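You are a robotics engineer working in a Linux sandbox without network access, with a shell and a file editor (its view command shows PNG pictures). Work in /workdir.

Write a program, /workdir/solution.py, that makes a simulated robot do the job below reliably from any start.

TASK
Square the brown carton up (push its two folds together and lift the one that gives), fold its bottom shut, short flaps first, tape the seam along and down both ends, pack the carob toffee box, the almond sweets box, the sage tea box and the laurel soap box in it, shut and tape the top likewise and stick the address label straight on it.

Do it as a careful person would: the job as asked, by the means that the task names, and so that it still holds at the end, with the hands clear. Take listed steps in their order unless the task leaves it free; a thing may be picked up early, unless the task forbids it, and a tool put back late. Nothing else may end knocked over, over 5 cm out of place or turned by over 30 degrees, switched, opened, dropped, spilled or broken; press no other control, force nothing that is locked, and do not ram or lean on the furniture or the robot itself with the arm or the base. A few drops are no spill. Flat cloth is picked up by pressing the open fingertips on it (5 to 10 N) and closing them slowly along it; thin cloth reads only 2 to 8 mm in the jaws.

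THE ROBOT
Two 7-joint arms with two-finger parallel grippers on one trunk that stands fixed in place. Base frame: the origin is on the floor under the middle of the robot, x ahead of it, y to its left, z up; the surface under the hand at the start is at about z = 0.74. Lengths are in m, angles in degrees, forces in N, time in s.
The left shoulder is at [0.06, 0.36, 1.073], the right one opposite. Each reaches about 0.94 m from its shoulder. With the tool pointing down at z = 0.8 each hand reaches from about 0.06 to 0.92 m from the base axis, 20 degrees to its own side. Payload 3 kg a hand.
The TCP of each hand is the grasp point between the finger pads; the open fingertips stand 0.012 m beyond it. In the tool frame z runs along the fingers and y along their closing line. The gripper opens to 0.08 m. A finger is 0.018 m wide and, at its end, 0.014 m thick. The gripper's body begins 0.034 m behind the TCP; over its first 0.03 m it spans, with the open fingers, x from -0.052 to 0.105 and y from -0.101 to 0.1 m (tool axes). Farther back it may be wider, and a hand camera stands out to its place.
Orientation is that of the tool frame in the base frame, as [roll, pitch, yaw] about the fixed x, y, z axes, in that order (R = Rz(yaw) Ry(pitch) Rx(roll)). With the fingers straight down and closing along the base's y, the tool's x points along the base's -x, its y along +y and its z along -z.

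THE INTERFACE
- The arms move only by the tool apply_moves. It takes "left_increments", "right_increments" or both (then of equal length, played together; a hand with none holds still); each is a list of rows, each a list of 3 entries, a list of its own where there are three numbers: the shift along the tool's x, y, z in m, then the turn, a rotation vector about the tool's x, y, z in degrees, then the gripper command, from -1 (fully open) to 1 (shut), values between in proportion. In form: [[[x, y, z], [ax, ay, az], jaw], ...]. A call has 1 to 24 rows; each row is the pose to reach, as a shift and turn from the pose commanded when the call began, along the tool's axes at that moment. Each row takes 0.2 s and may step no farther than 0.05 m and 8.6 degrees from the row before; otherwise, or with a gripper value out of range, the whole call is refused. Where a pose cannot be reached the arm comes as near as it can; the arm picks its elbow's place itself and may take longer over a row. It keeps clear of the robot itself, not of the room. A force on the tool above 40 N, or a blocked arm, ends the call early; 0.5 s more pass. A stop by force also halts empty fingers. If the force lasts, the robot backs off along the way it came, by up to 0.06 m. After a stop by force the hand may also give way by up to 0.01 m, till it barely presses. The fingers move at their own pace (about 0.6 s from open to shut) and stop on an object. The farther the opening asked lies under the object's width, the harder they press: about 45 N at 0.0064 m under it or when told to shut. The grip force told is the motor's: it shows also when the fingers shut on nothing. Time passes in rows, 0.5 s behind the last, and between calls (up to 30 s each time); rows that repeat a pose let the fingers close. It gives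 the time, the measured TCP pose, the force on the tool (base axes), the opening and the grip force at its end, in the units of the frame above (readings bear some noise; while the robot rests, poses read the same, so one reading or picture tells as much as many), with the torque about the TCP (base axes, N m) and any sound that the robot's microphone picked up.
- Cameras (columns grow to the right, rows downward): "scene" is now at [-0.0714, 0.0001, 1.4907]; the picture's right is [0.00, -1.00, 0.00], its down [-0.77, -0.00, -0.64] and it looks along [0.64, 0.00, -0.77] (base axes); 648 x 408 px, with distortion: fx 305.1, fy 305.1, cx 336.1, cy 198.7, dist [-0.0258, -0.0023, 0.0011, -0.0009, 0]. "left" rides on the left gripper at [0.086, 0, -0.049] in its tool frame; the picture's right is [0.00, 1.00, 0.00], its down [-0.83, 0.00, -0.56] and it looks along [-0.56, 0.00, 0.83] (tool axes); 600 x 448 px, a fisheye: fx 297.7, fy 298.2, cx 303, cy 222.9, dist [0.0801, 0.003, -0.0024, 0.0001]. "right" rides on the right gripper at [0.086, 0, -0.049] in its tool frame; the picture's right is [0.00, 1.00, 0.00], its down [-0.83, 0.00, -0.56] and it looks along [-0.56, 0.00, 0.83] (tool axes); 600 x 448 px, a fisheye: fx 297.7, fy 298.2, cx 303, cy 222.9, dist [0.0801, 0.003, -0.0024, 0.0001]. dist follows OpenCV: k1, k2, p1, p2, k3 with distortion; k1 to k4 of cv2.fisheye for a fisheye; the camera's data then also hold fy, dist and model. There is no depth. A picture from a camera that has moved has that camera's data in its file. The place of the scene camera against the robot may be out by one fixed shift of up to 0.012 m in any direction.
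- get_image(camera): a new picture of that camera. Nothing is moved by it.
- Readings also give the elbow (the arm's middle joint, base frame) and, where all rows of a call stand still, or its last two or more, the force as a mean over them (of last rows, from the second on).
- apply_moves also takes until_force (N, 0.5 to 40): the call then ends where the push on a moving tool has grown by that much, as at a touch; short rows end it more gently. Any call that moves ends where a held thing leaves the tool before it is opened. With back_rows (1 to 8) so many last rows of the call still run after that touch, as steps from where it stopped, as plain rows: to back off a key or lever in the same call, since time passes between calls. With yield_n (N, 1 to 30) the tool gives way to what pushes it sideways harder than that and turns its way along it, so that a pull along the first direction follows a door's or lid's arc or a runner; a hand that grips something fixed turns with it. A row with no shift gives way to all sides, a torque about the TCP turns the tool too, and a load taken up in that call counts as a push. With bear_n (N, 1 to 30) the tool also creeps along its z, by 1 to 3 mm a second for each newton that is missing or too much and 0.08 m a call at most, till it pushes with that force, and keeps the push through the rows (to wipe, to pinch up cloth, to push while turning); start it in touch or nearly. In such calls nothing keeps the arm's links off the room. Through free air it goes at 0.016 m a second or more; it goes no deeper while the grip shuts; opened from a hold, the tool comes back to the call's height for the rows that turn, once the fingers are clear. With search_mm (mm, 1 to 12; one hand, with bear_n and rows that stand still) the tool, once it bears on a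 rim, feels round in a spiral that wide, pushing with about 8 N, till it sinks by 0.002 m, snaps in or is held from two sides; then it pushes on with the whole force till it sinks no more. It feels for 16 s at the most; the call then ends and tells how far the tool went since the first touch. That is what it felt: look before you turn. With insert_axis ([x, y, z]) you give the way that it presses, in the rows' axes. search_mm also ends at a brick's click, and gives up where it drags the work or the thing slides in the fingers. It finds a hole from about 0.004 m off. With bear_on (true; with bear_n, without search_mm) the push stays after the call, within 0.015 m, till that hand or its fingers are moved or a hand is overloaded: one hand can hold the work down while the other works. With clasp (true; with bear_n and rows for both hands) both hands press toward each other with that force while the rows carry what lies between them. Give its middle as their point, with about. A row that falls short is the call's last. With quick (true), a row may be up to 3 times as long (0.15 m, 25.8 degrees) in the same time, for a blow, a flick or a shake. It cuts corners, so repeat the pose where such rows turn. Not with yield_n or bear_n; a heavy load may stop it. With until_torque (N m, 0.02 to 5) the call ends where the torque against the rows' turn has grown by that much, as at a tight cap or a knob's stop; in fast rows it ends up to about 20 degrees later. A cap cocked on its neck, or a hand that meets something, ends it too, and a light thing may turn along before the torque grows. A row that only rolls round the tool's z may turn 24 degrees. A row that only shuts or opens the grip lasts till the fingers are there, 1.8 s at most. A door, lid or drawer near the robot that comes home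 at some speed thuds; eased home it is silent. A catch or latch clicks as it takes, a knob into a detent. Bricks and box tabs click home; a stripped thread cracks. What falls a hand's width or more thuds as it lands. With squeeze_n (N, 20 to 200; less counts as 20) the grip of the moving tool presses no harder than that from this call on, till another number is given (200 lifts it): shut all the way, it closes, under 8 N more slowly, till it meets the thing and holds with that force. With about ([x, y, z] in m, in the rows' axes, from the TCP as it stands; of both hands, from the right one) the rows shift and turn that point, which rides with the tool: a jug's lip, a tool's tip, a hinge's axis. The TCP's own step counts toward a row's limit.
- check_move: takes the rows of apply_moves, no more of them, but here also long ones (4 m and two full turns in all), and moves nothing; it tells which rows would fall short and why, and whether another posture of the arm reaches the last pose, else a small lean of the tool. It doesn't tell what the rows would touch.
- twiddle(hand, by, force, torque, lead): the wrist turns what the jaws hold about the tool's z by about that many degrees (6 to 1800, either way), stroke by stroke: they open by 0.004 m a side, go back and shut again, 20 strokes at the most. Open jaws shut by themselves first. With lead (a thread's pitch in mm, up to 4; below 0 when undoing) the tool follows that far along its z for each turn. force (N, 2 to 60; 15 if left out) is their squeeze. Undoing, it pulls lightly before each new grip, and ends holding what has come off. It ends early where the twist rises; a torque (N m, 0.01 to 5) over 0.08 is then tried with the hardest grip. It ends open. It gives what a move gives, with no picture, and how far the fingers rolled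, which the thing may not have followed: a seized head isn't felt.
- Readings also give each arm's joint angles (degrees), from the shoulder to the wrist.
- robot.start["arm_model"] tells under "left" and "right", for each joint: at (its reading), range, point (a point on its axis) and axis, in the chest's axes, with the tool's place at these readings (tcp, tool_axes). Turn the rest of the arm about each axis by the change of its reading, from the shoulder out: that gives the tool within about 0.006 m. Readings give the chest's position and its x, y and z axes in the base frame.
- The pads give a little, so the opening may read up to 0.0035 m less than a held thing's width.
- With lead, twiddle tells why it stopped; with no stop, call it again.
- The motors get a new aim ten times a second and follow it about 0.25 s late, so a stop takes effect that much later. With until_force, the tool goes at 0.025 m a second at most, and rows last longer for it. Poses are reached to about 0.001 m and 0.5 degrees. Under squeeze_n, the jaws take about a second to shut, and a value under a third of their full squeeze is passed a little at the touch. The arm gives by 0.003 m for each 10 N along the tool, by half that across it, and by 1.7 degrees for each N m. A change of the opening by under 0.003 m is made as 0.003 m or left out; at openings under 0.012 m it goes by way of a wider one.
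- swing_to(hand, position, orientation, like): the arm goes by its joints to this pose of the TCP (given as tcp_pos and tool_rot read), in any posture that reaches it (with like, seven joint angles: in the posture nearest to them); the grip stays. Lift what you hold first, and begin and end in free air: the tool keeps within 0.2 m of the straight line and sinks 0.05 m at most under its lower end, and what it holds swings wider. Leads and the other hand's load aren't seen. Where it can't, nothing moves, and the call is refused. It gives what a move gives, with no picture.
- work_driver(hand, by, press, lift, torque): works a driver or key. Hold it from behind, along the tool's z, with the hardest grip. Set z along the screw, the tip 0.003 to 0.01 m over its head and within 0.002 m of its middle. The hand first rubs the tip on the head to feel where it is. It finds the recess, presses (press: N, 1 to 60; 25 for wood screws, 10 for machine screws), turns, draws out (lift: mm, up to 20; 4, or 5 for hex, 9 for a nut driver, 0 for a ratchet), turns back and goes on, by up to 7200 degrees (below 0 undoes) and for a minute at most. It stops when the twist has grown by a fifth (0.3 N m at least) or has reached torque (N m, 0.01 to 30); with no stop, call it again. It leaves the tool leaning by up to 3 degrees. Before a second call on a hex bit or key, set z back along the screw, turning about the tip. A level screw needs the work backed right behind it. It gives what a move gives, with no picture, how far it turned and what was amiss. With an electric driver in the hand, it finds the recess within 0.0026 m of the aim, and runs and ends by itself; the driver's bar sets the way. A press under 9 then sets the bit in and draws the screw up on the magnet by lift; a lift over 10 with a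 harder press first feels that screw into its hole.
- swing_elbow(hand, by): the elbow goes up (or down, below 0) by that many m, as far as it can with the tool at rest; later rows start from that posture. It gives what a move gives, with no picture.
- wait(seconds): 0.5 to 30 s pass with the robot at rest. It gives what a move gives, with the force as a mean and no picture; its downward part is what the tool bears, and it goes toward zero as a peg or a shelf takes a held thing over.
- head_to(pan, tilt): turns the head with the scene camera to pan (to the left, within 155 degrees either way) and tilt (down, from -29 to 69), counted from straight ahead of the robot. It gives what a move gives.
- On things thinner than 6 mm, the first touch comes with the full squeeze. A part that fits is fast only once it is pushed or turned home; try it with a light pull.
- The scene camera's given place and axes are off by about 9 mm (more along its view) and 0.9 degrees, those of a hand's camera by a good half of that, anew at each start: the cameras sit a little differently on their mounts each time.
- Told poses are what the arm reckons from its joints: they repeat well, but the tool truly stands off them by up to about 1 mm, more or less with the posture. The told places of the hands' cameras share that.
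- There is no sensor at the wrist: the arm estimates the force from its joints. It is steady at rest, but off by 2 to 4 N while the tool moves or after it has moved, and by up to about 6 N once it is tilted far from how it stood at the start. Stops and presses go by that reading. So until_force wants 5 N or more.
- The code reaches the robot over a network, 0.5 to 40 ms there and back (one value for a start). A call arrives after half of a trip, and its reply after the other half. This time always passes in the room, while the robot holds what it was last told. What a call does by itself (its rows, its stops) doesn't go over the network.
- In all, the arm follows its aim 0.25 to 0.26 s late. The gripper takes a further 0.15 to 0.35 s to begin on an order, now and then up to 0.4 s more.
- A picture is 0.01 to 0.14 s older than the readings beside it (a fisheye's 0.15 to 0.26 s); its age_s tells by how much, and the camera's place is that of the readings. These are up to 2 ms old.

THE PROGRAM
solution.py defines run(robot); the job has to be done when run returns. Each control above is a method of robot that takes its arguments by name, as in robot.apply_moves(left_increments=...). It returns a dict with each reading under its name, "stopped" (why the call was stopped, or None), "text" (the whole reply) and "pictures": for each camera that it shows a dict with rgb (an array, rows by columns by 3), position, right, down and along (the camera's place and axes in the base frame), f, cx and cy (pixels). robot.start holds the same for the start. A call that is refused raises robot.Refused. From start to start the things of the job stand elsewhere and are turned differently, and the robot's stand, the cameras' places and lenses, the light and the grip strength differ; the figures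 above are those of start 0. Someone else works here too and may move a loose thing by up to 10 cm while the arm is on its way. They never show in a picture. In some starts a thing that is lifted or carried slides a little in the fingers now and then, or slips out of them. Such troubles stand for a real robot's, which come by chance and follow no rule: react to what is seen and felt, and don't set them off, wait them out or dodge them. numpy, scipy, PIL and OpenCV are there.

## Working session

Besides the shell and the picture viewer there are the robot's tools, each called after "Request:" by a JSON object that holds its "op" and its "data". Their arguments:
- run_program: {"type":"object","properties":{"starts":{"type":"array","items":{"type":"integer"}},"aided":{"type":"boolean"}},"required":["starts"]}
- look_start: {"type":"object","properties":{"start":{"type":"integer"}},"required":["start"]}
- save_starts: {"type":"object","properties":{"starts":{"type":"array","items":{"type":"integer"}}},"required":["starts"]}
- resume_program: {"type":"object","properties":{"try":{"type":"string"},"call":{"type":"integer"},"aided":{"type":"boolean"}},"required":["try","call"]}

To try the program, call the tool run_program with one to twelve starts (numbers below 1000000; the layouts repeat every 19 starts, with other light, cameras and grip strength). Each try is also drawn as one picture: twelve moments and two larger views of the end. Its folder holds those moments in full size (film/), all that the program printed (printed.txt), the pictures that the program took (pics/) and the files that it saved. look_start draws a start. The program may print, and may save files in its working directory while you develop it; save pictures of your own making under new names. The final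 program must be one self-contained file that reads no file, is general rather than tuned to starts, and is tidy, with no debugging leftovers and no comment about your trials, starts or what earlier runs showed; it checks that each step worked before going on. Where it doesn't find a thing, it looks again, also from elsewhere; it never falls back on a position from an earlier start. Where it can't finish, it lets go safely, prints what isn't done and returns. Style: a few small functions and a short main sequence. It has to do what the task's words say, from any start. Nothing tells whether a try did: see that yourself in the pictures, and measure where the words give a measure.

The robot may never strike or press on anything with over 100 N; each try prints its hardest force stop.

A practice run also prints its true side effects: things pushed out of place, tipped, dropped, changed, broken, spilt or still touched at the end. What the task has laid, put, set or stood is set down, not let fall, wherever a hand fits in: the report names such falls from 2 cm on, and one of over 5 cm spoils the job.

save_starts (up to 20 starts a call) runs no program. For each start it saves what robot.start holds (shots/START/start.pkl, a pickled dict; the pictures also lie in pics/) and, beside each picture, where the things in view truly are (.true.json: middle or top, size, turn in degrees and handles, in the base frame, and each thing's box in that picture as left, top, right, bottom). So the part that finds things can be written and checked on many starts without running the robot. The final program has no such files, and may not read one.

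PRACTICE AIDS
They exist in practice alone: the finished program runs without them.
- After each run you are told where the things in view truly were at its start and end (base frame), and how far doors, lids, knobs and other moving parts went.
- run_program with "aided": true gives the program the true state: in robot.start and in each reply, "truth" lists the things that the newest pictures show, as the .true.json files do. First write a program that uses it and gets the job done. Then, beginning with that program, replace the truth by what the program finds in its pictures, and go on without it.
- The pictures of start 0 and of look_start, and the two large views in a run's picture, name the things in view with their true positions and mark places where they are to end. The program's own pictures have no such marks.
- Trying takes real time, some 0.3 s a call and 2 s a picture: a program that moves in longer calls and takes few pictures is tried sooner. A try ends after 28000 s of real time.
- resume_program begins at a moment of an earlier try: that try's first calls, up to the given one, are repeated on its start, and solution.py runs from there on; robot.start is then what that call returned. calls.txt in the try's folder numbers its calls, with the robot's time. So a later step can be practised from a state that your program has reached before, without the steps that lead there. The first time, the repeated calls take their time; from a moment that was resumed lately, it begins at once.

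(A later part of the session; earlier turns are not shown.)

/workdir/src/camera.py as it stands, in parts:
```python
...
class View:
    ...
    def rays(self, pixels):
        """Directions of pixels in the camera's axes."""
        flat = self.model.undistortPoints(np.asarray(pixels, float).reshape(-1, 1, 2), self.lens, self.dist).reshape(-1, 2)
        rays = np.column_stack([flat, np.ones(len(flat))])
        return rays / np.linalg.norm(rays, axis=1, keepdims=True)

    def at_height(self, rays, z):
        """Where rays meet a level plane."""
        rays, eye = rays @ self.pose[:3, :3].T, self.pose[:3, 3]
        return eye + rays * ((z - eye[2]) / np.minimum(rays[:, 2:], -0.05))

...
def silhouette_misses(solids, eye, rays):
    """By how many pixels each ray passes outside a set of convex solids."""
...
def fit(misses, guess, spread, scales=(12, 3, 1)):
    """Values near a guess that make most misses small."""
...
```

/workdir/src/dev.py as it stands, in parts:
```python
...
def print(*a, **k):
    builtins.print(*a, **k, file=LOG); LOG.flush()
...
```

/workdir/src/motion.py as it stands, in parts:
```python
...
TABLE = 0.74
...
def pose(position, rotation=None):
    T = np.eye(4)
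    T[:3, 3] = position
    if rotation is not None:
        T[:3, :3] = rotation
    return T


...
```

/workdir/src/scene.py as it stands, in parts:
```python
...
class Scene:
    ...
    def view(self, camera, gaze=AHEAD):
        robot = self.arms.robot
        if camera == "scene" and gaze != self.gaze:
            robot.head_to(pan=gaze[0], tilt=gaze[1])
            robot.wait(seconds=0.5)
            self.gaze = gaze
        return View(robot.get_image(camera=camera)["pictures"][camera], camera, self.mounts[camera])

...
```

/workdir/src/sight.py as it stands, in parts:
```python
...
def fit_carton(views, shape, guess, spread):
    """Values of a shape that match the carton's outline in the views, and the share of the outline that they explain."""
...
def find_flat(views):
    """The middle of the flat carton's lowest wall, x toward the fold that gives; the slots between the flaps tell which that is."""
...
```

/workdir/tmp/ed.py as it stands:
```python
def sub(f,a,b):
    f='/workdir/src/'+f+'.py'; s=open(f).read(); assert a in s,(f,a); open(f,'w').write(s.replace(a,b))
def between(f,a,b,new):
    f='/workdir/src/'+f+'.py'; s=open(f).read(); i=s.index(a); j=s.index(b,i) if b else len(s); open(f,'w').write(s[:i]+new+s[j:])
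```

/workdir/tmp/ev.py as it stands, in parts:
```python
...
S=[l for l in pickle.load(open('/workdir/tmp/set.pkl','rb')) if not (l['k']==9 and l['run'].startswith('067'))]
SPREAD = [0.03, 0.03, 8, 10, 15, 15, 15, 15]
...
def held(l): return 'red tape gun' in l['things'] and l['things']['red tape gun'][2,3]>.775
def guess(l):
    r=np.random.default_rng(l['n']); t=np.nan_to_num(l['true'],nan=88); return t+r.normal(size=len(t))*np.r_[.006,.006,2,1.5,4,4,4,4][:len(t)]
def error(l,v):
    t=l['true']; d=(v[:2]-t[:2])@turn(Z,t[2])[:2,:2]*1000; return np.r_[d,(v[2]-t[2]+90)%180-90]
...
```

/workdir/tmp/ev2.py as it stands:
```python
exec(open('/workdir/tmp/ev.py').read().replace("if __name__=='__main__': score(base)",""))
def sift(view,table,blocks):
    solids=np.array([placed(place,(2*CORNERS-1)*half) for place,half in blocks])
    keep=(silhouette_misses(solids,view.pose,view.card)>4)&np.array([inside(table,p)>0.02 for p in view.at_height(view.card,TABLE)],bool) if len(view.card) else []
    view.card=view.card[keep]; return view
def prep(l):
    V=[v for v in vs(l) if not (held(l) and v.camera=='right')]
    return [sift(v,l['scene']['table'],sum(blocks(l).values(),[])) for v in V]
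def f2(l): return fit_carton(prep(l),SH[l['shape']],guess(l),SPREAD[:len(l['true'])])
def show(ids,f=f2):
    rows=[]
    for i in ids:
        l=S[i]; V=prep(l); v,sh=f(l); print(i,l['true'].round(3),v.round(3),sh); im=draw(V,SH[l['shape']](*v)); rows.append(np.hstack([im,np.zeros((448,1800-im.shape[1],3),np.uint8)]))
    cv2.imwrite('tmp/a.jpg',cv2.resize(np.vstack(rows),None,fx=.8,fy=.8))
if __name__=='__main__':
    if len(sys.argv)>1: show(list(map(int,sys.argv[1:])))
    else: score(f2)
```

```bash
cd /workdir && cat > tmp/k3.py <<'EOF'
exec(open('/workdir/tmp/ev2.py').read().rsplit('\nif __name__',1)[0])
seen=set()
for i,l in enumerate(S):
    if l['k'] in (6,7,13,14):
        key=(l['run'],l['k'],held(l))
        if key in seen and l['k']in(7,14): continue
        seen.add(key)
        V=prep(l); out=[]
        for sel in [V]+[[v] for v in V]:
            v,sh=fit_carton(sel,SH[l['shape']],guess(l),SPREAD[:len(l['true'])]); out.append('%s %s %.2f'%(''.join(x.camera[0] for x in sel),error(l,v).round(0).astype(int),sh))
        print(i,l['run'],l['k'],' | '.join(out))
l=S[124]; print(l['run'],l['n'],l['true'],l['files'])
EOF
OMP_NUM_THREADS=1 python3 tmp/k3.py; cat src/arms.py
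```

```text
25 067_start0 6 lrs [ 1 -2  0] 0.77 | l [ 1 -1  0] 0.81 | r [ 1 -3  0] 0.99 | s [5 8 0] 1.00
26 067_start0 6 lrs [ 4  1 -1] 0.73 | l [-3  1 -1] 0.71 | r [ 7 12 -1] 0.04 | s [5 7 1] 1.00
27 067_start0 7 ls [ 8 -1  0] 0.69 | l [1 0 0] 0.90 | s [5 8 2] 1.00
74 067_start5 6 lrs [ 1 -2  0] 0.88 | l [0 0 0] 0.87 | r [ 1 -3  0] 1.00 | s [0 0 0] 0.99
75 067_start5 6 lrs [1 0 0] 0.82 | l [-9  1  0] 0.95 | r [ 2 -2 -5] 1.00 | s [ 1 -1  0] 0.96
76 067_start5 7 ls [ 0 -2  0] 0.95 | l [ 0 -2  0] 0.90 | s [1 0 0] 1.00
95 067_start13 6 lrs [-1  1  0] 0.73 | l [-2 -1  0] 0.82 | r [-2  1  0] 0.98 | s [5 4 0] 0.98
96 067_start13 6 lrs [-3  1  0] 0.76 | l [ 5 -1  0] 0.99 | r [1 5 2] 1.00 | s [5 4 0] 0.98
97 067_start13 7 ls [2 1 0] 0.93 | l [1 1 0] 1.00 | s [5 4 0] 1.00
119 067_start2 6 lrs [2 0 0] 0.80 | l [2 0 0] 0.79 | r [ 3 -1  0] 0.99 | s [5 4 0] 0.97
120 067_start2 6 lrs [ 3  2 -1] 0.85 | l [-6  2 -1] 0.83 | r [-2 -3  0] 0.98 | s [8 1 1] 0.98
121 067_start2 7 ls [ 2 -2  0] 0.81 | l [ 1 -2  0] 0.97 | s [6 1 0] 1.00
141 067_start7 6 lrs [ 0 -3  0] 0.90 | l [ 0 -1  0] 0.85 | r [ 0 -4  0] 0.99 | s [-3 -1 -1] 0.99
142 067_start7 6 lrs [1 0 0] 0.87 | l [-2  1  0] 0.98 | r [-1 -5  0] 0.69 | s [-3 -2 -1] 0.99
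143 067_start7 7 ls [-1 -3  0] 1.00 | l [ 0 -3  0] 1.00 | s [-2 -3  0] 1.00
161 067_start10 6 lrs [ 1 -2  0] 0.98 | l [ 1 -1  0] 0.99 | r [-1 -3  0] 0.99 | s [3 2 1] 0.98
162 067_start10 6 lrs [ 1  0 -1] 0.93 | l [-3  0 -1] 1.00 | r [ 1 -1  0] 0.98 | s [3 1 0] 0.97
163 067_start10 7 ls [ 0 -1 -1] 0.94 | l [ 0 -1 -1] 0.91 | s [3 1 0] 1.00
181 067_start4 6 lrs [-1  0 -1] 0.90 | l [-1 -1 -1] 0.98 | r [-3  0  0] 0.99 | s [2 5 0] 1.00
182 067_start4 6 lrs [-1  1  0] 0.95 | l [-7  0  0] 1.00 | r [-6  2  1] 0.72 | s [3 5 1] 1.00
183 067_start4 7 ls [ 1 -1  1] 0.78 | l [-1 -1  1] 0.96 | s [3 5 1] 1.00
195 072_start5 13 lrs [1 0 1] 0.92 | l [0 1 1] 0.91 | r [1 0 0] 0.96 | s [1 0 0] 0.99
196 072_start5 13 lrs [ 1 -1  0] 0.84 | l [0 2 0] 0.84 | r [-6 -2  0] 1.00 | s [ 1 -1  0] 0.98
197 072_start5 13 lrs [1 0 0] 0.89 | l [1 1 0] 0.92 | r [-3 -2 -1] 0.99 | s [ 1 -1  0] 0.99
198 072_start5 14 ls [ 0 -2  0] 0.90 | l [ 2 -1  0] 0.83 | s [ 1 -1  0] 1.00
067_start7 100 [  0.586  -0.197 177.      2.   ] ['/workdir/runs/067_start7/pics/119_left.png', '/workdir/runs/067_start7/pics/120_right.png', '/workdir/runs/067_start7/pics/121_scene.png']


def starts(steps):
    return {h: step[h] for step in steps[::-1] for h in HANDS if h in step}


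class Arms:
    """Moves the hands through courses: lists of steps, each with base-frame poses, a pace and jaw openings."""

    def __init__(self, robot):
        self.robot = robot
        self.reading = robot.wait(seconds=0.5)
        self.aimed = {h: self.at(h) for h in HANDS}
        self.opening = {h: 0.08 for h in HANDS}
        self.links = {h: Linkage(robot.start, h) for h in HANDS}
        self.blocks = {}
        self.heard = ""
        self.top_pace = FAST

    def at(self, hand):
        R = Rotation.from_euler("xyz", self.reading[hand + "_tool_rot"], degrees=True)
        return pose(self.reading[hand + "_tcp_pos"], R.as_matrix())

    def width(self, hand):
        return self.reading[hand + "_gripper_width"]

    def force(self, hand):
        return np.array(self.reading[hand + "_force"])

    def joints(self, hand):
        return np.array(self.reading[hand + "_joint angles"])

    def rows(self, hand, path):
        jaw = float(np.clip(1 - self.opening[hand] / 0.04, -1, 1))
        steps = np.linalg.inv(self.aimed[hand]) @ np.array(path)
        return [[s[:3, 3].tolist(), Rotation.from_matrix(s[:3, :3]).as_rotvec(degrees=True).tolist(), jaw] for s in steps]

    def fill(self, steps, pace):
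        """Cuts the legs between steps into rows."""
        paths = {h: [self.aimed[h]] for h in HANDS if any(h in step for step in steps)}
        for step in steps:
            gaps = [gap(paths[h][-1], step[h]) for h in paths if h in step]
            count = int(np.ceil(max(1e-3, *(max(d / pace, a / min(8, 500 * pace)) for d, a in gaps))))
            for h, path in paths.items():
                path += leg(path[-1], step.get(h, path[-1]), count)
        return {h: path[1:] for h, path in paths.items()}

    def move(self, paths, **given):
        """One call of rows; gives the reason why it did not go through, if any."""
        self.reading = self.robot.apply_moves(**{h + "_increments": self.rows(h, path) for h, path in paths.items()}, **given)
        self.heard += self.reading.get("heard") or ""
        gaps = np.array([gap(self.at(h), path[-1]) for h, path in paths.items()])
        stopped = self.reading["stopped"] or ("fell short" if (gaps > [0.018, 6]).any() else None)
        self.aimed.update({h: self.at(h) for h in HANDS} if stopped else {h: path[-1] for h, path in paths.items()})
        return stopped

    def play(self, steps, **given):
        """Goes through a course, which has to go through."""
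        for (pace, jaws), alike in groupby(steps, lambda step: (step["pace"], step["jaws"])):
            self.opening.update(jaws)
            paths = self.fill(list(alike), min(pace, self.top_pace))
            for first in range(0, len(next(iter(paths.values()))), 24):
                stopped = self.move({h: path[first:first + 24] for h, path in paths.items()}, **given)
                if stopped:
                    raise Failed(f"a move was stopped ({stopped})")

    def settle(self):
        """Waits till the hands, which touch nothing, stand still, and counts on from where they are."""
        self.reading = self.robot.wait(seconds=0.5)
        self.aimed = {h: self.at(h) for h in HANDS}

    def options(self, hand, steps, touched, anew):
        """A hand's best ways into a course."""
        link, given = self.links[hand], [step[hand] for step in steps if hand in step]
        path = [given[0] if given else self.aimed[hand]]
        for step in steps:
            path.append(step.get(hand, path[-1]))
        blocks, passed = ([b for name, some in self.blocks.items() if (name in touched) == which for b in some] for which in (False, True))
        ways, tracks, marks, costs = link.options(self.joints(hand), path[1:], blocks, passed, given and anew)
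        keep = np.argsort(costs - np.minimum(marks, 0.6))[:24]
        return dict(kinds=keep, postures=ways[keep, -4], ways=link.balls(ways[keep]), tracks=link.balls(tracks[keep]),
                    marks=marks[keep] if given else np.ones(1), costs=costs[keep])

    def plan(self, steps, touched=(), margin=0, anew=True):
        """Worth of a course (above 0 if it is safe), and how and in which order the hands get to its start."""
        left, right = (self.options(h, steps, touched, anew) for h in HANDS)
        lw, rw = left["ways"][:, None], right["ways"][None]
        orders = [np.minimum(apart(lw[:, :, 1:], rw[:, :, :1]), apart(lw[:, :, -1:], rw[:, :, 1:])).min(-1),
                  np.minimum(apart(lw[:, :, :1], rw[:, :, 1:]), apart(lw[:, :, 1:], rw[:, :, -1:])).min(-1)]
        between = np.minimum(apart(left["tracks"][:, None], right["tracks"][None]).min(-1) + 0.01, np.max(orders, 0)) / 0.04
        marks = np.minimum(np.minimum.outer(left["marks"], right["marks"]), between) - margin
        worth = np.where(marks > 0, 3 + np.minimum(marks, 0.5) + 0.15 * marks - np.add.outer(left["costs"], right["costs"]), marks)
        i, j = np.unravel_index(worth.argmax(), worth.shape)
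        entries = [(h, found["kinds"][k], found["postures"][k]) for h, found, k in zip(HANDS, (left, right), (i, j))]
        ease = [min(order[i, j], 0.02) + 0.015 * (kind > 1) + 0.01 * order[i, j] for order, (_, kind, _) in zip(orders, entries)]
        return worth[i, j], entries if ease[0] >= ease[1] else entries[::-1]

    def poised(self, steps, touched):
        """Whether the hands are about at the start of a course, in postures that can follow all of it."""
        return all(close(self.aimed[h], T, 0.02, 8) for h, T in starts(steps).items()) and self.plan(steps, touched, -0.16, False)[0] > 0

    def ready(self, *courses, touched=()):
        """Brings the hands to the start of the best of some courses, in postures that can follow all of it; tells which that is."""
        for attempt in range(4):
            plans = [self.plan(steps, touched, -0.05 * attempt) for steps in courses]
            best = int(np.argmax([worth for worth, _ in plans]))
            first = starts(courses[best])
            if plans[best][0] > 0 and all(self.enter(h, first[h], kind, q) for h, kind, q in plans[best][1] if h in first):
                self.settle()
                return best
            self.withdraw(attempt)
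        raise Failed("the arms find no way to their next place")

    def enter(self, hand, T, kind, posture):
        """Takes a hand to a pose: straight (kind 0), overhead (1) or by a swing into a posture."""
        up, over = (self.links[hand].raised(end) for end in (self.aimed[hand], T))
        if kind > 1:
            self.play(way(hand, FAST, up))
            angles = Rotation.from_matrix(over[:3, :3]).as_euler("xyz", degrees=True)
            try:
                self.reading = self.robot.swing_to(hand=hand, position=over[:3, 3].tolist(), orientation=angles.tolist(), like=posture.tolist())
            except self.robot.Refused:
                return False
            self.aimed[hand] = self.at(hand)
        self.play(way(hand, FAST, *([up, over, T] if kind == 1 else [T])))
        return True

    def glide(self, hand, pace, *poses, **given):
        """Moves a hand, which may stop short."""
        path = self.fill(way(hand, pace, *poses), min(pace, self.top_pace))[hand]
        any(self.move({hand: path[first:first + 24]}, **given) for first in range(0, len(path), 24))

    def back_off(self, holding=None):
        """Empty hands open, and hands that are low down go back and up."""
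        self.opening.update({h: max(self.opening[h], 0.03) for h in HANDS if h != holding})
        for h in HANDS:
            T = self.aimed[h]
            back = T @ pose(-0.03 * Z * (T[2, 2] < -0.3 and h != holding))
            self.glide(h, EASY, T, T, T, *([back, hovering(back, 0.08)] if T[2, 3] < 0.97 else []))
        self.settle()

    def withdraw(self, variant=0):
        """Both hands go up and out to their own sides, as far as they can without turning."""
        for h in sorted(HANDS, key=lambda h: -SIDE[h] * self.aimed[h][1, 3]):
            link, here, other = self.links[h], self.aimed[h], other_hand(h)
            up = link.raised(here)
            side = pose([0.52 - 0.05 * (variant % 2), -SIDE[h] * (0.4 - 0.06 * variant), up[2, 3] + 0.02 * variant], up[:3, :3])
            for path in ([up, side], [blend(here, up, 0.4), side], [up, blend(up, side, 0.5)], [up]):
                track, mark = link.follow(self.joints(h)[None], [here] + [T for A, B in zip([here] + path, path) for T in leg(A, B, 4)], [])
                if mark[0] > -0.2 and apart(link.balls(track[0, 2:]), self.links[other].balls(self.joints(other))).min() > 0:
                    self.glide(h, FAST, *path)
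                    break
```

```bash
cd /workdir && cat > tmp/e.py <<'EOF'
exec(open('tmp/ed.py').read())
between('sight','def fit_carton(','def find_flat(','''def fit_carton(views, shape, guess, spread):
    """Values of a shape that match the carton's outline, and the share of that which they explain; the scene camera may be a little out."""
    def misses(values, edges):
        solids = shape(*values[2:])
        return [silhouette_misses(solids + np.r_[values[:2], 0] * (view.camera == "scene"), view.pose, rays) for view, rays in zip(views, edges)]

    around = [view.card[np.hypot(*(view.at_height(view.card, TABLE + 0.05)[:, :2] - guess[:2]).T) < 0.33] for view in views]
    gates = [30 / np.linalg.norm(view.pose[:3, 3] - [*guess[:2], TABLE]) for view in views]
    guess = np.r_[0.0, 0.0, guess]
    near = [rays[miss < gate] for rays, miss, gate in zip(around, misses(guess, around), gates)]
    values = fit(lambda values: np.concatenate(misses(values, near)), guess, np.r_[0.002, 0.002, spread])
    left = np.concatenate(misses(values, around))
    return values[2:], np.sum(np.abs(left) < 2) / max(len(left), 100)


''')
EOF
python3 tmp/e.py && time OMP_NUM_THREADS=1 python3 tmp/ev2.py; cat src/layout.py
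```

```text
flat   n28 mean [0.5 0.2 0.5] sd [4.8 0.7 2.5] max [25.1  1.8 13.3] share [0.09 0.82 0.9 ]
lying  n42 mean [-0.1 -0.7 -0.3] sd [1.5 1.8 0.5] max [4.1 3.9 1.7] share [0.62 0.76 0.9 ]
bottom n82 mean [ 0.3 -0.   0.2] sd [1.5 1.6 0.6] max [4.9 4.  1.9] share [0.78 0.85 0.91]
tape   n35 mean [2.6 0.5 0.3] sd [2.4 2.8 0.7] max [7.1 6.1 1.7] share [0.6  0.87 0.92]
top    n12 mean [ 1.  -0.2  0.3] sd [0.7 0.7 0.3] max [2.3 1.4 0.8] share [0.84 0.85 0.93]
worst [(124, 'start7', 2, 25, 0, 13, 0.09), (31, 'start0', 7, 7, 1, 0, 0.6), (42, 'start0', 7, 3, 6, 1, 0.94), (30, 'start0', 7, 3, 6, 1, 0.91), (40, 'start0', 7, 3, 6, 1, 0.91), (41, 'start0', 7, 6, -2, 0, 0.94), (35, 'start0', 7, 6, -2, 0, 0.93), (29, 'start0', 7, 6, -2, 0, 0.89)]
low [(124, 'start7', 2, 0.09), (31, 'start0', 7, 0.6), (8, 'start0', 3, 0.62), (9, 'start0', 3, 0.68), (148, 'start10', 3, 0.69), (33, 'start0', 7, 0.7)]


def at_level(F, z):
    return hovering(F, z - F[2, 3])


def blocks_of(name, T):
    """Blocks (pose and half sizes) that wrap a thing."""
    if name in BOXES:
        parts = [([0, 0, -BOXES[name][2] / 2], np.array(BOXES[name]) / 2)]
    elif name == "label":
        parts = [([0.026, 0, -0.0375], [0.06, 0.06, 0.0375]), ([0, 0, 0], [0.057, 0.038, 0.001])]
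    elif name == "tape gun":
        parts = [([0.037, 0.009, 0], [0.05, 0.05, 0.029]), ([0.115, -0.035, 0], [0.04, 0.027, 0.029]), ([-0.08, -0.017, 0], [0.06, 0.012, 0.018])]
    else:
        return [(T @ pose([0.068, 0, 0.133], turn(Y, 27)), np.array([0.003, 0.21, 0.15]))]
    return [(T @ pose(middle), np.array(half)) for middle, half in parts]


def block_around(F, solids):
    corners = placed(np.linalg.inv(F), solids.reshape(-1, 3))
    return F @ pose((corners.max(0) + corners.min(0)) / 2), np.ptp(corners, axis=0) / 2


def thinned(balls):
    return balls[np.unique(np.round(balls / 0.015), axis=0, return_index=True)[1]]


def swept(steps, load=HAND_BALLS):
    """Balls that wrap the hands and wrists all along a course; the load is the right hand's."""
    balls = []
    for hand in HANDS:
        path = [step[hand] for step in steps if hand in step]
        poses = np.array([T for A, B in zip(path[:1] + path, path) for T in leg(A, B, 1 + int(gap(A, B)[0] / 0.02))]).reshape(-1, 4, 4)
        balls.append(carried(np.vstack([WRIST_BALLS, load if hand == "right" else HAND_BALLS]), poses[:, :3, 3], poses[:, :3, :3]).reshape(-1, 4))
    return thinned(np.vstack(balls))


def crust(shapes):
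    """Small balls all over the panels of some shapes of the carton."""
    solids = np.concatenate(shapes)
    shares = np.stack(np.meshgrid(np.linspace(0, 1, 9), [0.5], np.linspace(0, 1, 4)), -1).reshape(-1, 3)
    points = (solids[:, :1] + shares @ (solids[:, [4, 2, 1]] - solids[:, :1])).reshape(-1, 3)
    return thinned(np.column_stack([points, np.full(len(points), 0.004)]))


def moved(balls, F):
    return np.column_stack([placed(F, balls[:, :3]), balls[:, 3]])


def standing_up(F, square=80):
    middle = F @ pose(0.075 * np.cos(np.radians(square)) * X)
    return [both(rolling_over, at_level(middle, 0.819), at_level(F, ON_FLAPS + 0.002), 0.104, lean) for lean in (20, 10, 35)]


def turning_over(C, W, quarter):
    """Courses for the first or second quarter of turning the carton over, which take it from one frame to another."""
    hold, lever, edge = [([0.05, 0, ON_FLAPS - 0.005], [0.152, 0, 0.117], 0.087), ([0.032, 0, ON_END + 0.04], [0.081, 0, 0.144], 0.104)][quarter]
    return [both(tipping, at_level(C, 0) @ pose(hold), W @ pose(edge * X), lever, lean) for lean in (45, 35, 55)]


def opening_courses(F, W):
    return [opening(F), overbending(F, 24), standing_up(F)[0], both(carrying, at_level(F, BOTTOM_RIM), at_level(W, BOTTOM_RIM))]


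def closing_courses(W):
    rims = [at_level(W, z) for z in (BOTTOM_RIM, TOP_RIM)]
    return [turning_over(W, W, 0)[0], turning_over(W @ pose(-0.035 * X), W, 1)[0]] + [steps for C in rims for steps in (both(splaying, C), both(short_folding, C, 0.014), long_folding(C))] + [both(creasing, rims[0])]


def taping_courses(W, lean):
    return [sum(taping(at_level(W, z), lean).values(), []) for z in (BOTTOM_RIM, TOP_RIM)]


def opening_zone():
    """The room that hands and carton take up while it is squared up and stood on end, about its lowest wall."""
    F = level(0, 0, TABLE, 0)
    shapes = [lying(0, 0, 0, a) for a in range(2, 135, 12)] + [panels(pose(0.88 * Z, turn(X, a)), 90) for a in range(0, 91, 15)]
    return np.vstack([crust(shapes + [panels(pose(ON_FLAPS * Z), 90)]), swept(sum(opening_courses(F, F)[:3], []))])


def closing_zone():
    """The room that hands and carton take up while it is shut, turned over and packed, about its middle."""
    W = level(0, 0, TABLE, 0)
    shapes = [panels(pose(z * Z), 90, (a, 0, a, 0), lower) for z, lower in ((ON_FLAPS, 0), (ON_BOTTOM, 90)) for a in (-100, -50)]
    shapes += [panels(pose([s, 0, z], turn(Y, a)), 90, (90,) * 4) for s, z, a in ((0.02, 0.9, -45), (-0.035, ON_END, -90), (-0.02, 0.87, -135))]
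    return np.vstack([crust(shapes), *map(swept, closing_courses(W))])


def taping_zone(lean):
    return np.vstack([swept(steps, gun_balls()) for steps in taping_courses(level(0, 0, TABLE, 0), lean)])


def flat_zone(route):
    """The room that the flat carton takes up along a route."""
    poses = route[:1] + [F for A, B in zip(route, route[1:]) for F in leg(A, B, 6)]
    rim = np.array([[x, y, 0.008, 0.004] for x in np.linspace(-0.1, 0.25, 15) for y in np.linspace(-0.12, 0.12, 11) if abs(y) > 0.11 or abs(x - 0.075) > 0.17])
    return np.array([moved(rim, F) for F in poses])


def room_for(zone, F, blocks):
    """The least distance between some blocks and a zone that is given about a frame on the table."""
    back = np.linalg.inv(at_level(F, 0))
    return float(clearance(zone, [(back @ place, half) for place, half in blocks]))


def footing(table, F, length, width):
    """How far the corners of a rectangle about a frame are inside the table's edge."""
    return min(inside(table, p) for p in placed(F, (CORNERS[::2] - 0.5) * [length, width, 0]))


def first_workable(options, worth, works, what):
    """The best of some options that passes a costly test."""
    ranked = sorted(((worth(option), k) for k, option in enumerate(options)), reverse=True)
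    for value, k in ranked[:40]:
        if works(options[k]):
            return options[k]
    raise Failed(f"there is no room to {what}")


def reachable(arms, courses, load=HAND_BALLS):
    """Whether the arms could follow all of some courses once the boxes are out of the way."""
    before, arms.links["right"].load = arms.links["right"].load, load
    able = all(arms.plan(steps, ("carton", *BOXES), 0.1)[0] > 0 for steps in courses)
    arms.links["right"].load = before
    return able


def fixtures(arms):
    return blocks_without(arms, "carton", *BOXES)


def blocks_without(arms, *names):
    return [block for name, blocks in arms.blocks.items() if name not in names for block in blocks]


def choose_bench(arms, table, places, wanted):
    """Where on the table the carton is shut, packed and labelled, and how much of the wanted lean the tape gun can have there."""
    zone, fixed = closing_zone(), fixtures(arms)
    zones = {lean: taping_zone(lean) for lean in np.linspace(wanted, 0, 1 + int(np.ceil(-wanted / 11)))}
    visits = [swept(peeling(places["label"], LABEL_GRIPS[0])), swept(taking_gun(places["tape gun"]))]

    def worth(option):
        W, lean, room = option
        x, y = W[:2, 3]
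        awkward = 0.1 * abs(x - 0.46) + 0.3 * max(0, 0.4 - x) + 0.03 * abs(y + 0.17) + 0.3 * max(0, abs(y + 0.17) - 0.08)
        return min(room, room_for(zones[lean], W, fixed)) - awkward - 4e-4 * abs(bearing(W[:, 0]) + 145 + 280 * (x - 0.46)) - 0.001 * lean

    def room_at(W):
        carton = [(hovering(W, 0.06), np.array([LONG, WIDE, 0.06]))]
        return min(0.03, room_for(zone, W, fixed), footing(table, W, 0.2, 0.15) + 0.01, *(clearance(balls, carton) for balls in visits))

    def works(option):
        W, lean, _ = option
        return (reachable(arms, closing_courses(W)) and reachable(arms, taping_courses(W, lean), gun_balls())
                and any(reachable(arms, [sticking(F, grip)]) for F in label_spots(W) for grip in LABEL_GRIPS))

    benches = [level(x, y, TABLE, 211 - 280 * (x - 0.46) + askew) for x in np.arange(0.36, 0.53, 0.02) for y in np.arange(-0.3, 0, 0.02) for askew in (-6, 0, 6, 12)]
    options = [(W, lean, room) for W, room in zip(benches, map(room_at, benches)) for lean in zones]
    return first_workable(options, worth, works, "shut the carton")[:2]


def choose_opening(arms, table, flat, bench):
    """Where the carton is squared up: where it lies, if that will do."""
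    zone, fixed = opening_zone(), fixtures(arms)

    def worth(F):
        x, y = F[:2, 3]
        cramped = 0.1 * max(0, 0.46 - x) + 0.3 * max(0, 0.41 - x) + 0.2 * max(0, y + 0.1) + 3e-4 * abs(bearing(F[:, 0]) + 85)
        room = min(0.018, room_for(zone, F, fixed), footing(table, F, 0.2, 0.15) + 0.01)
        return room - cramped - 0.02 * gap(F, bench)[0] - 0.02 * gap(F, flat)[0] + 0.004 * (F is flat)

    options = [flat] + [level(x, y, TABLE, yaw) for x in np.arange(0.36, 0.57, 0.02) for y in np.arange(-0.34, 0, 0.015) for yaw in (-78, -85, -92)]
    return first_workable(options, worth, lambda F: reachable(arms, opening_courses(F, bench)), "square the carton up")


def drags(F, G):
    return [both(dragging, F, G, askew) for askew in (0, 25, -25)]


def choose_route(arms, table, flat, goal):
    """The poses through which the flat carton is dragged to a goal."""
    fixed = fixtures(arms)

    def through(*stops):
        return [flat] + [F for A, B in zip(stops, stops[1:]) for F in leg(A, B, 1 + int(gap(A, B)[1] / 65))]

    def worth(route):
        room = np.minimum(clearance(flat_zone(route), fixed), 0.02)
        borne = min(0.1, *(inside(table, placed(F, 0.075 * X)) for F in route[1:]))
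        return room[2:].min() + room.mean() + borne - sum(0.004 + 0.03 * gap(A, B)[0] for A, B in zip(route, route[1:]))

    def works(route):
        return all(any(reachable(arms, [steps]) for steps in drags(F, G)) for F, G in zip(route, route[1:]))

    aside = [(x, y, 0) for x in np.arange(-0.12, 0.13, 0.03) for y in np.arange(-0.12, 0.13, 0.03)]
    vias = [shifted(blend(flat, goal, share), shift) for share in (0, 0.33, 0.67, 1) for shift in aside]
    return first_workable([through(flat, goal)] + [through(flat, via, goal) for via in vias], worth, works, "drag the carton")


def needed_room(route, bench):
    """Balls over the part of the table that has to be free of boxes."""
    slide = [panels(at_level(F, ON_FLAPS), 90) for F in leg(route[-1], bench, 5)]
    strokes = [swept(steps) for F, G in zip(route, route[1:]) for steps in drags(F, G)]
    balls = np.vstack([moved(opening_zone(), at_level(route[-1], 0)), moved(closing_zone(), at_level(bench, 0)), crust(slide), *strokes, *flat_zone(route)[1:]])
    return balls[balls[:, 2] - balls[:, 3] < TABLE + 0.06]


def parking_spots(arms, table, name, needed, bench):
    """Free places for a box, with room for the fingers around it, the handiest first."""
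    others = blocks_without(arms, name)
    spots = [level(x, y, TABLE + BOXES[name][2], 0) for x in np.arange(0.2, 0.8, 0.02) for y in np.arange(-0.1, 0.6, 0.02)]
    spots = [B for B in spots if inside(table, B[:2, 3]) > 0.06 and clearance(needed, blocks_of(name, B)) > 0.03]
    spots = [B for B in spots if clearance(moved(np.array([[0, 0, 0, 0.07], [0, 0.08, 0.07, 0.05], [0, -0.08, 0.07, 0.05]]), B), others) > 0.01]
    return sorted(spots, key=lambda B: gap(B, shifted(bench, 0.4 * Y))[0] + 3 * max(0, 0.37 - np.hypot(*(B[:2, 3] - arms.links["left"].points[1, :2]))))


def grip_room(others, B):
    """How much room the hand has to take a box from above."""
    return max(float(clearance(swept(grasping("left", G, 0.078)), others)) for G in box_grips(B))


def choose_nudge(arms, table, name, B):
    """The shift that frees a box that stands too near something, and the turns of the hand that fit in there."""
    others = blocks_without(arms, name)
    body = crust([[(CORNERS[:, [0, 2, 1]] - [0.5, 0.5, 1]) * BOXES[name]]])

    def worth(shift):
        passing = min(float(clearance(moved(body, shifted(B, share * shift)), others)) for share in (0.3, 0.6, 1))
        return min(0.02, grip_room(others, shifted(B, shift))) + min(0.01, passing) + min(0.06, inside(table, B[:3, 3] + shift)) - 0.05 * np.linalg.norm(shift)

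    shift = max((r * turn(Z, a)[:, 0] for r in (0.03, 0.05, 0.08) for a in range(0, 360, 20)), key=worth)
    return shift, sorted(range(0, 360, 20), key=lambda yaw: -clearance(swept(nudging("left", B, shift, yaw)), others))[:4]
real	0m48.203s
user	1m30.880s
sys	0m2.782s
```

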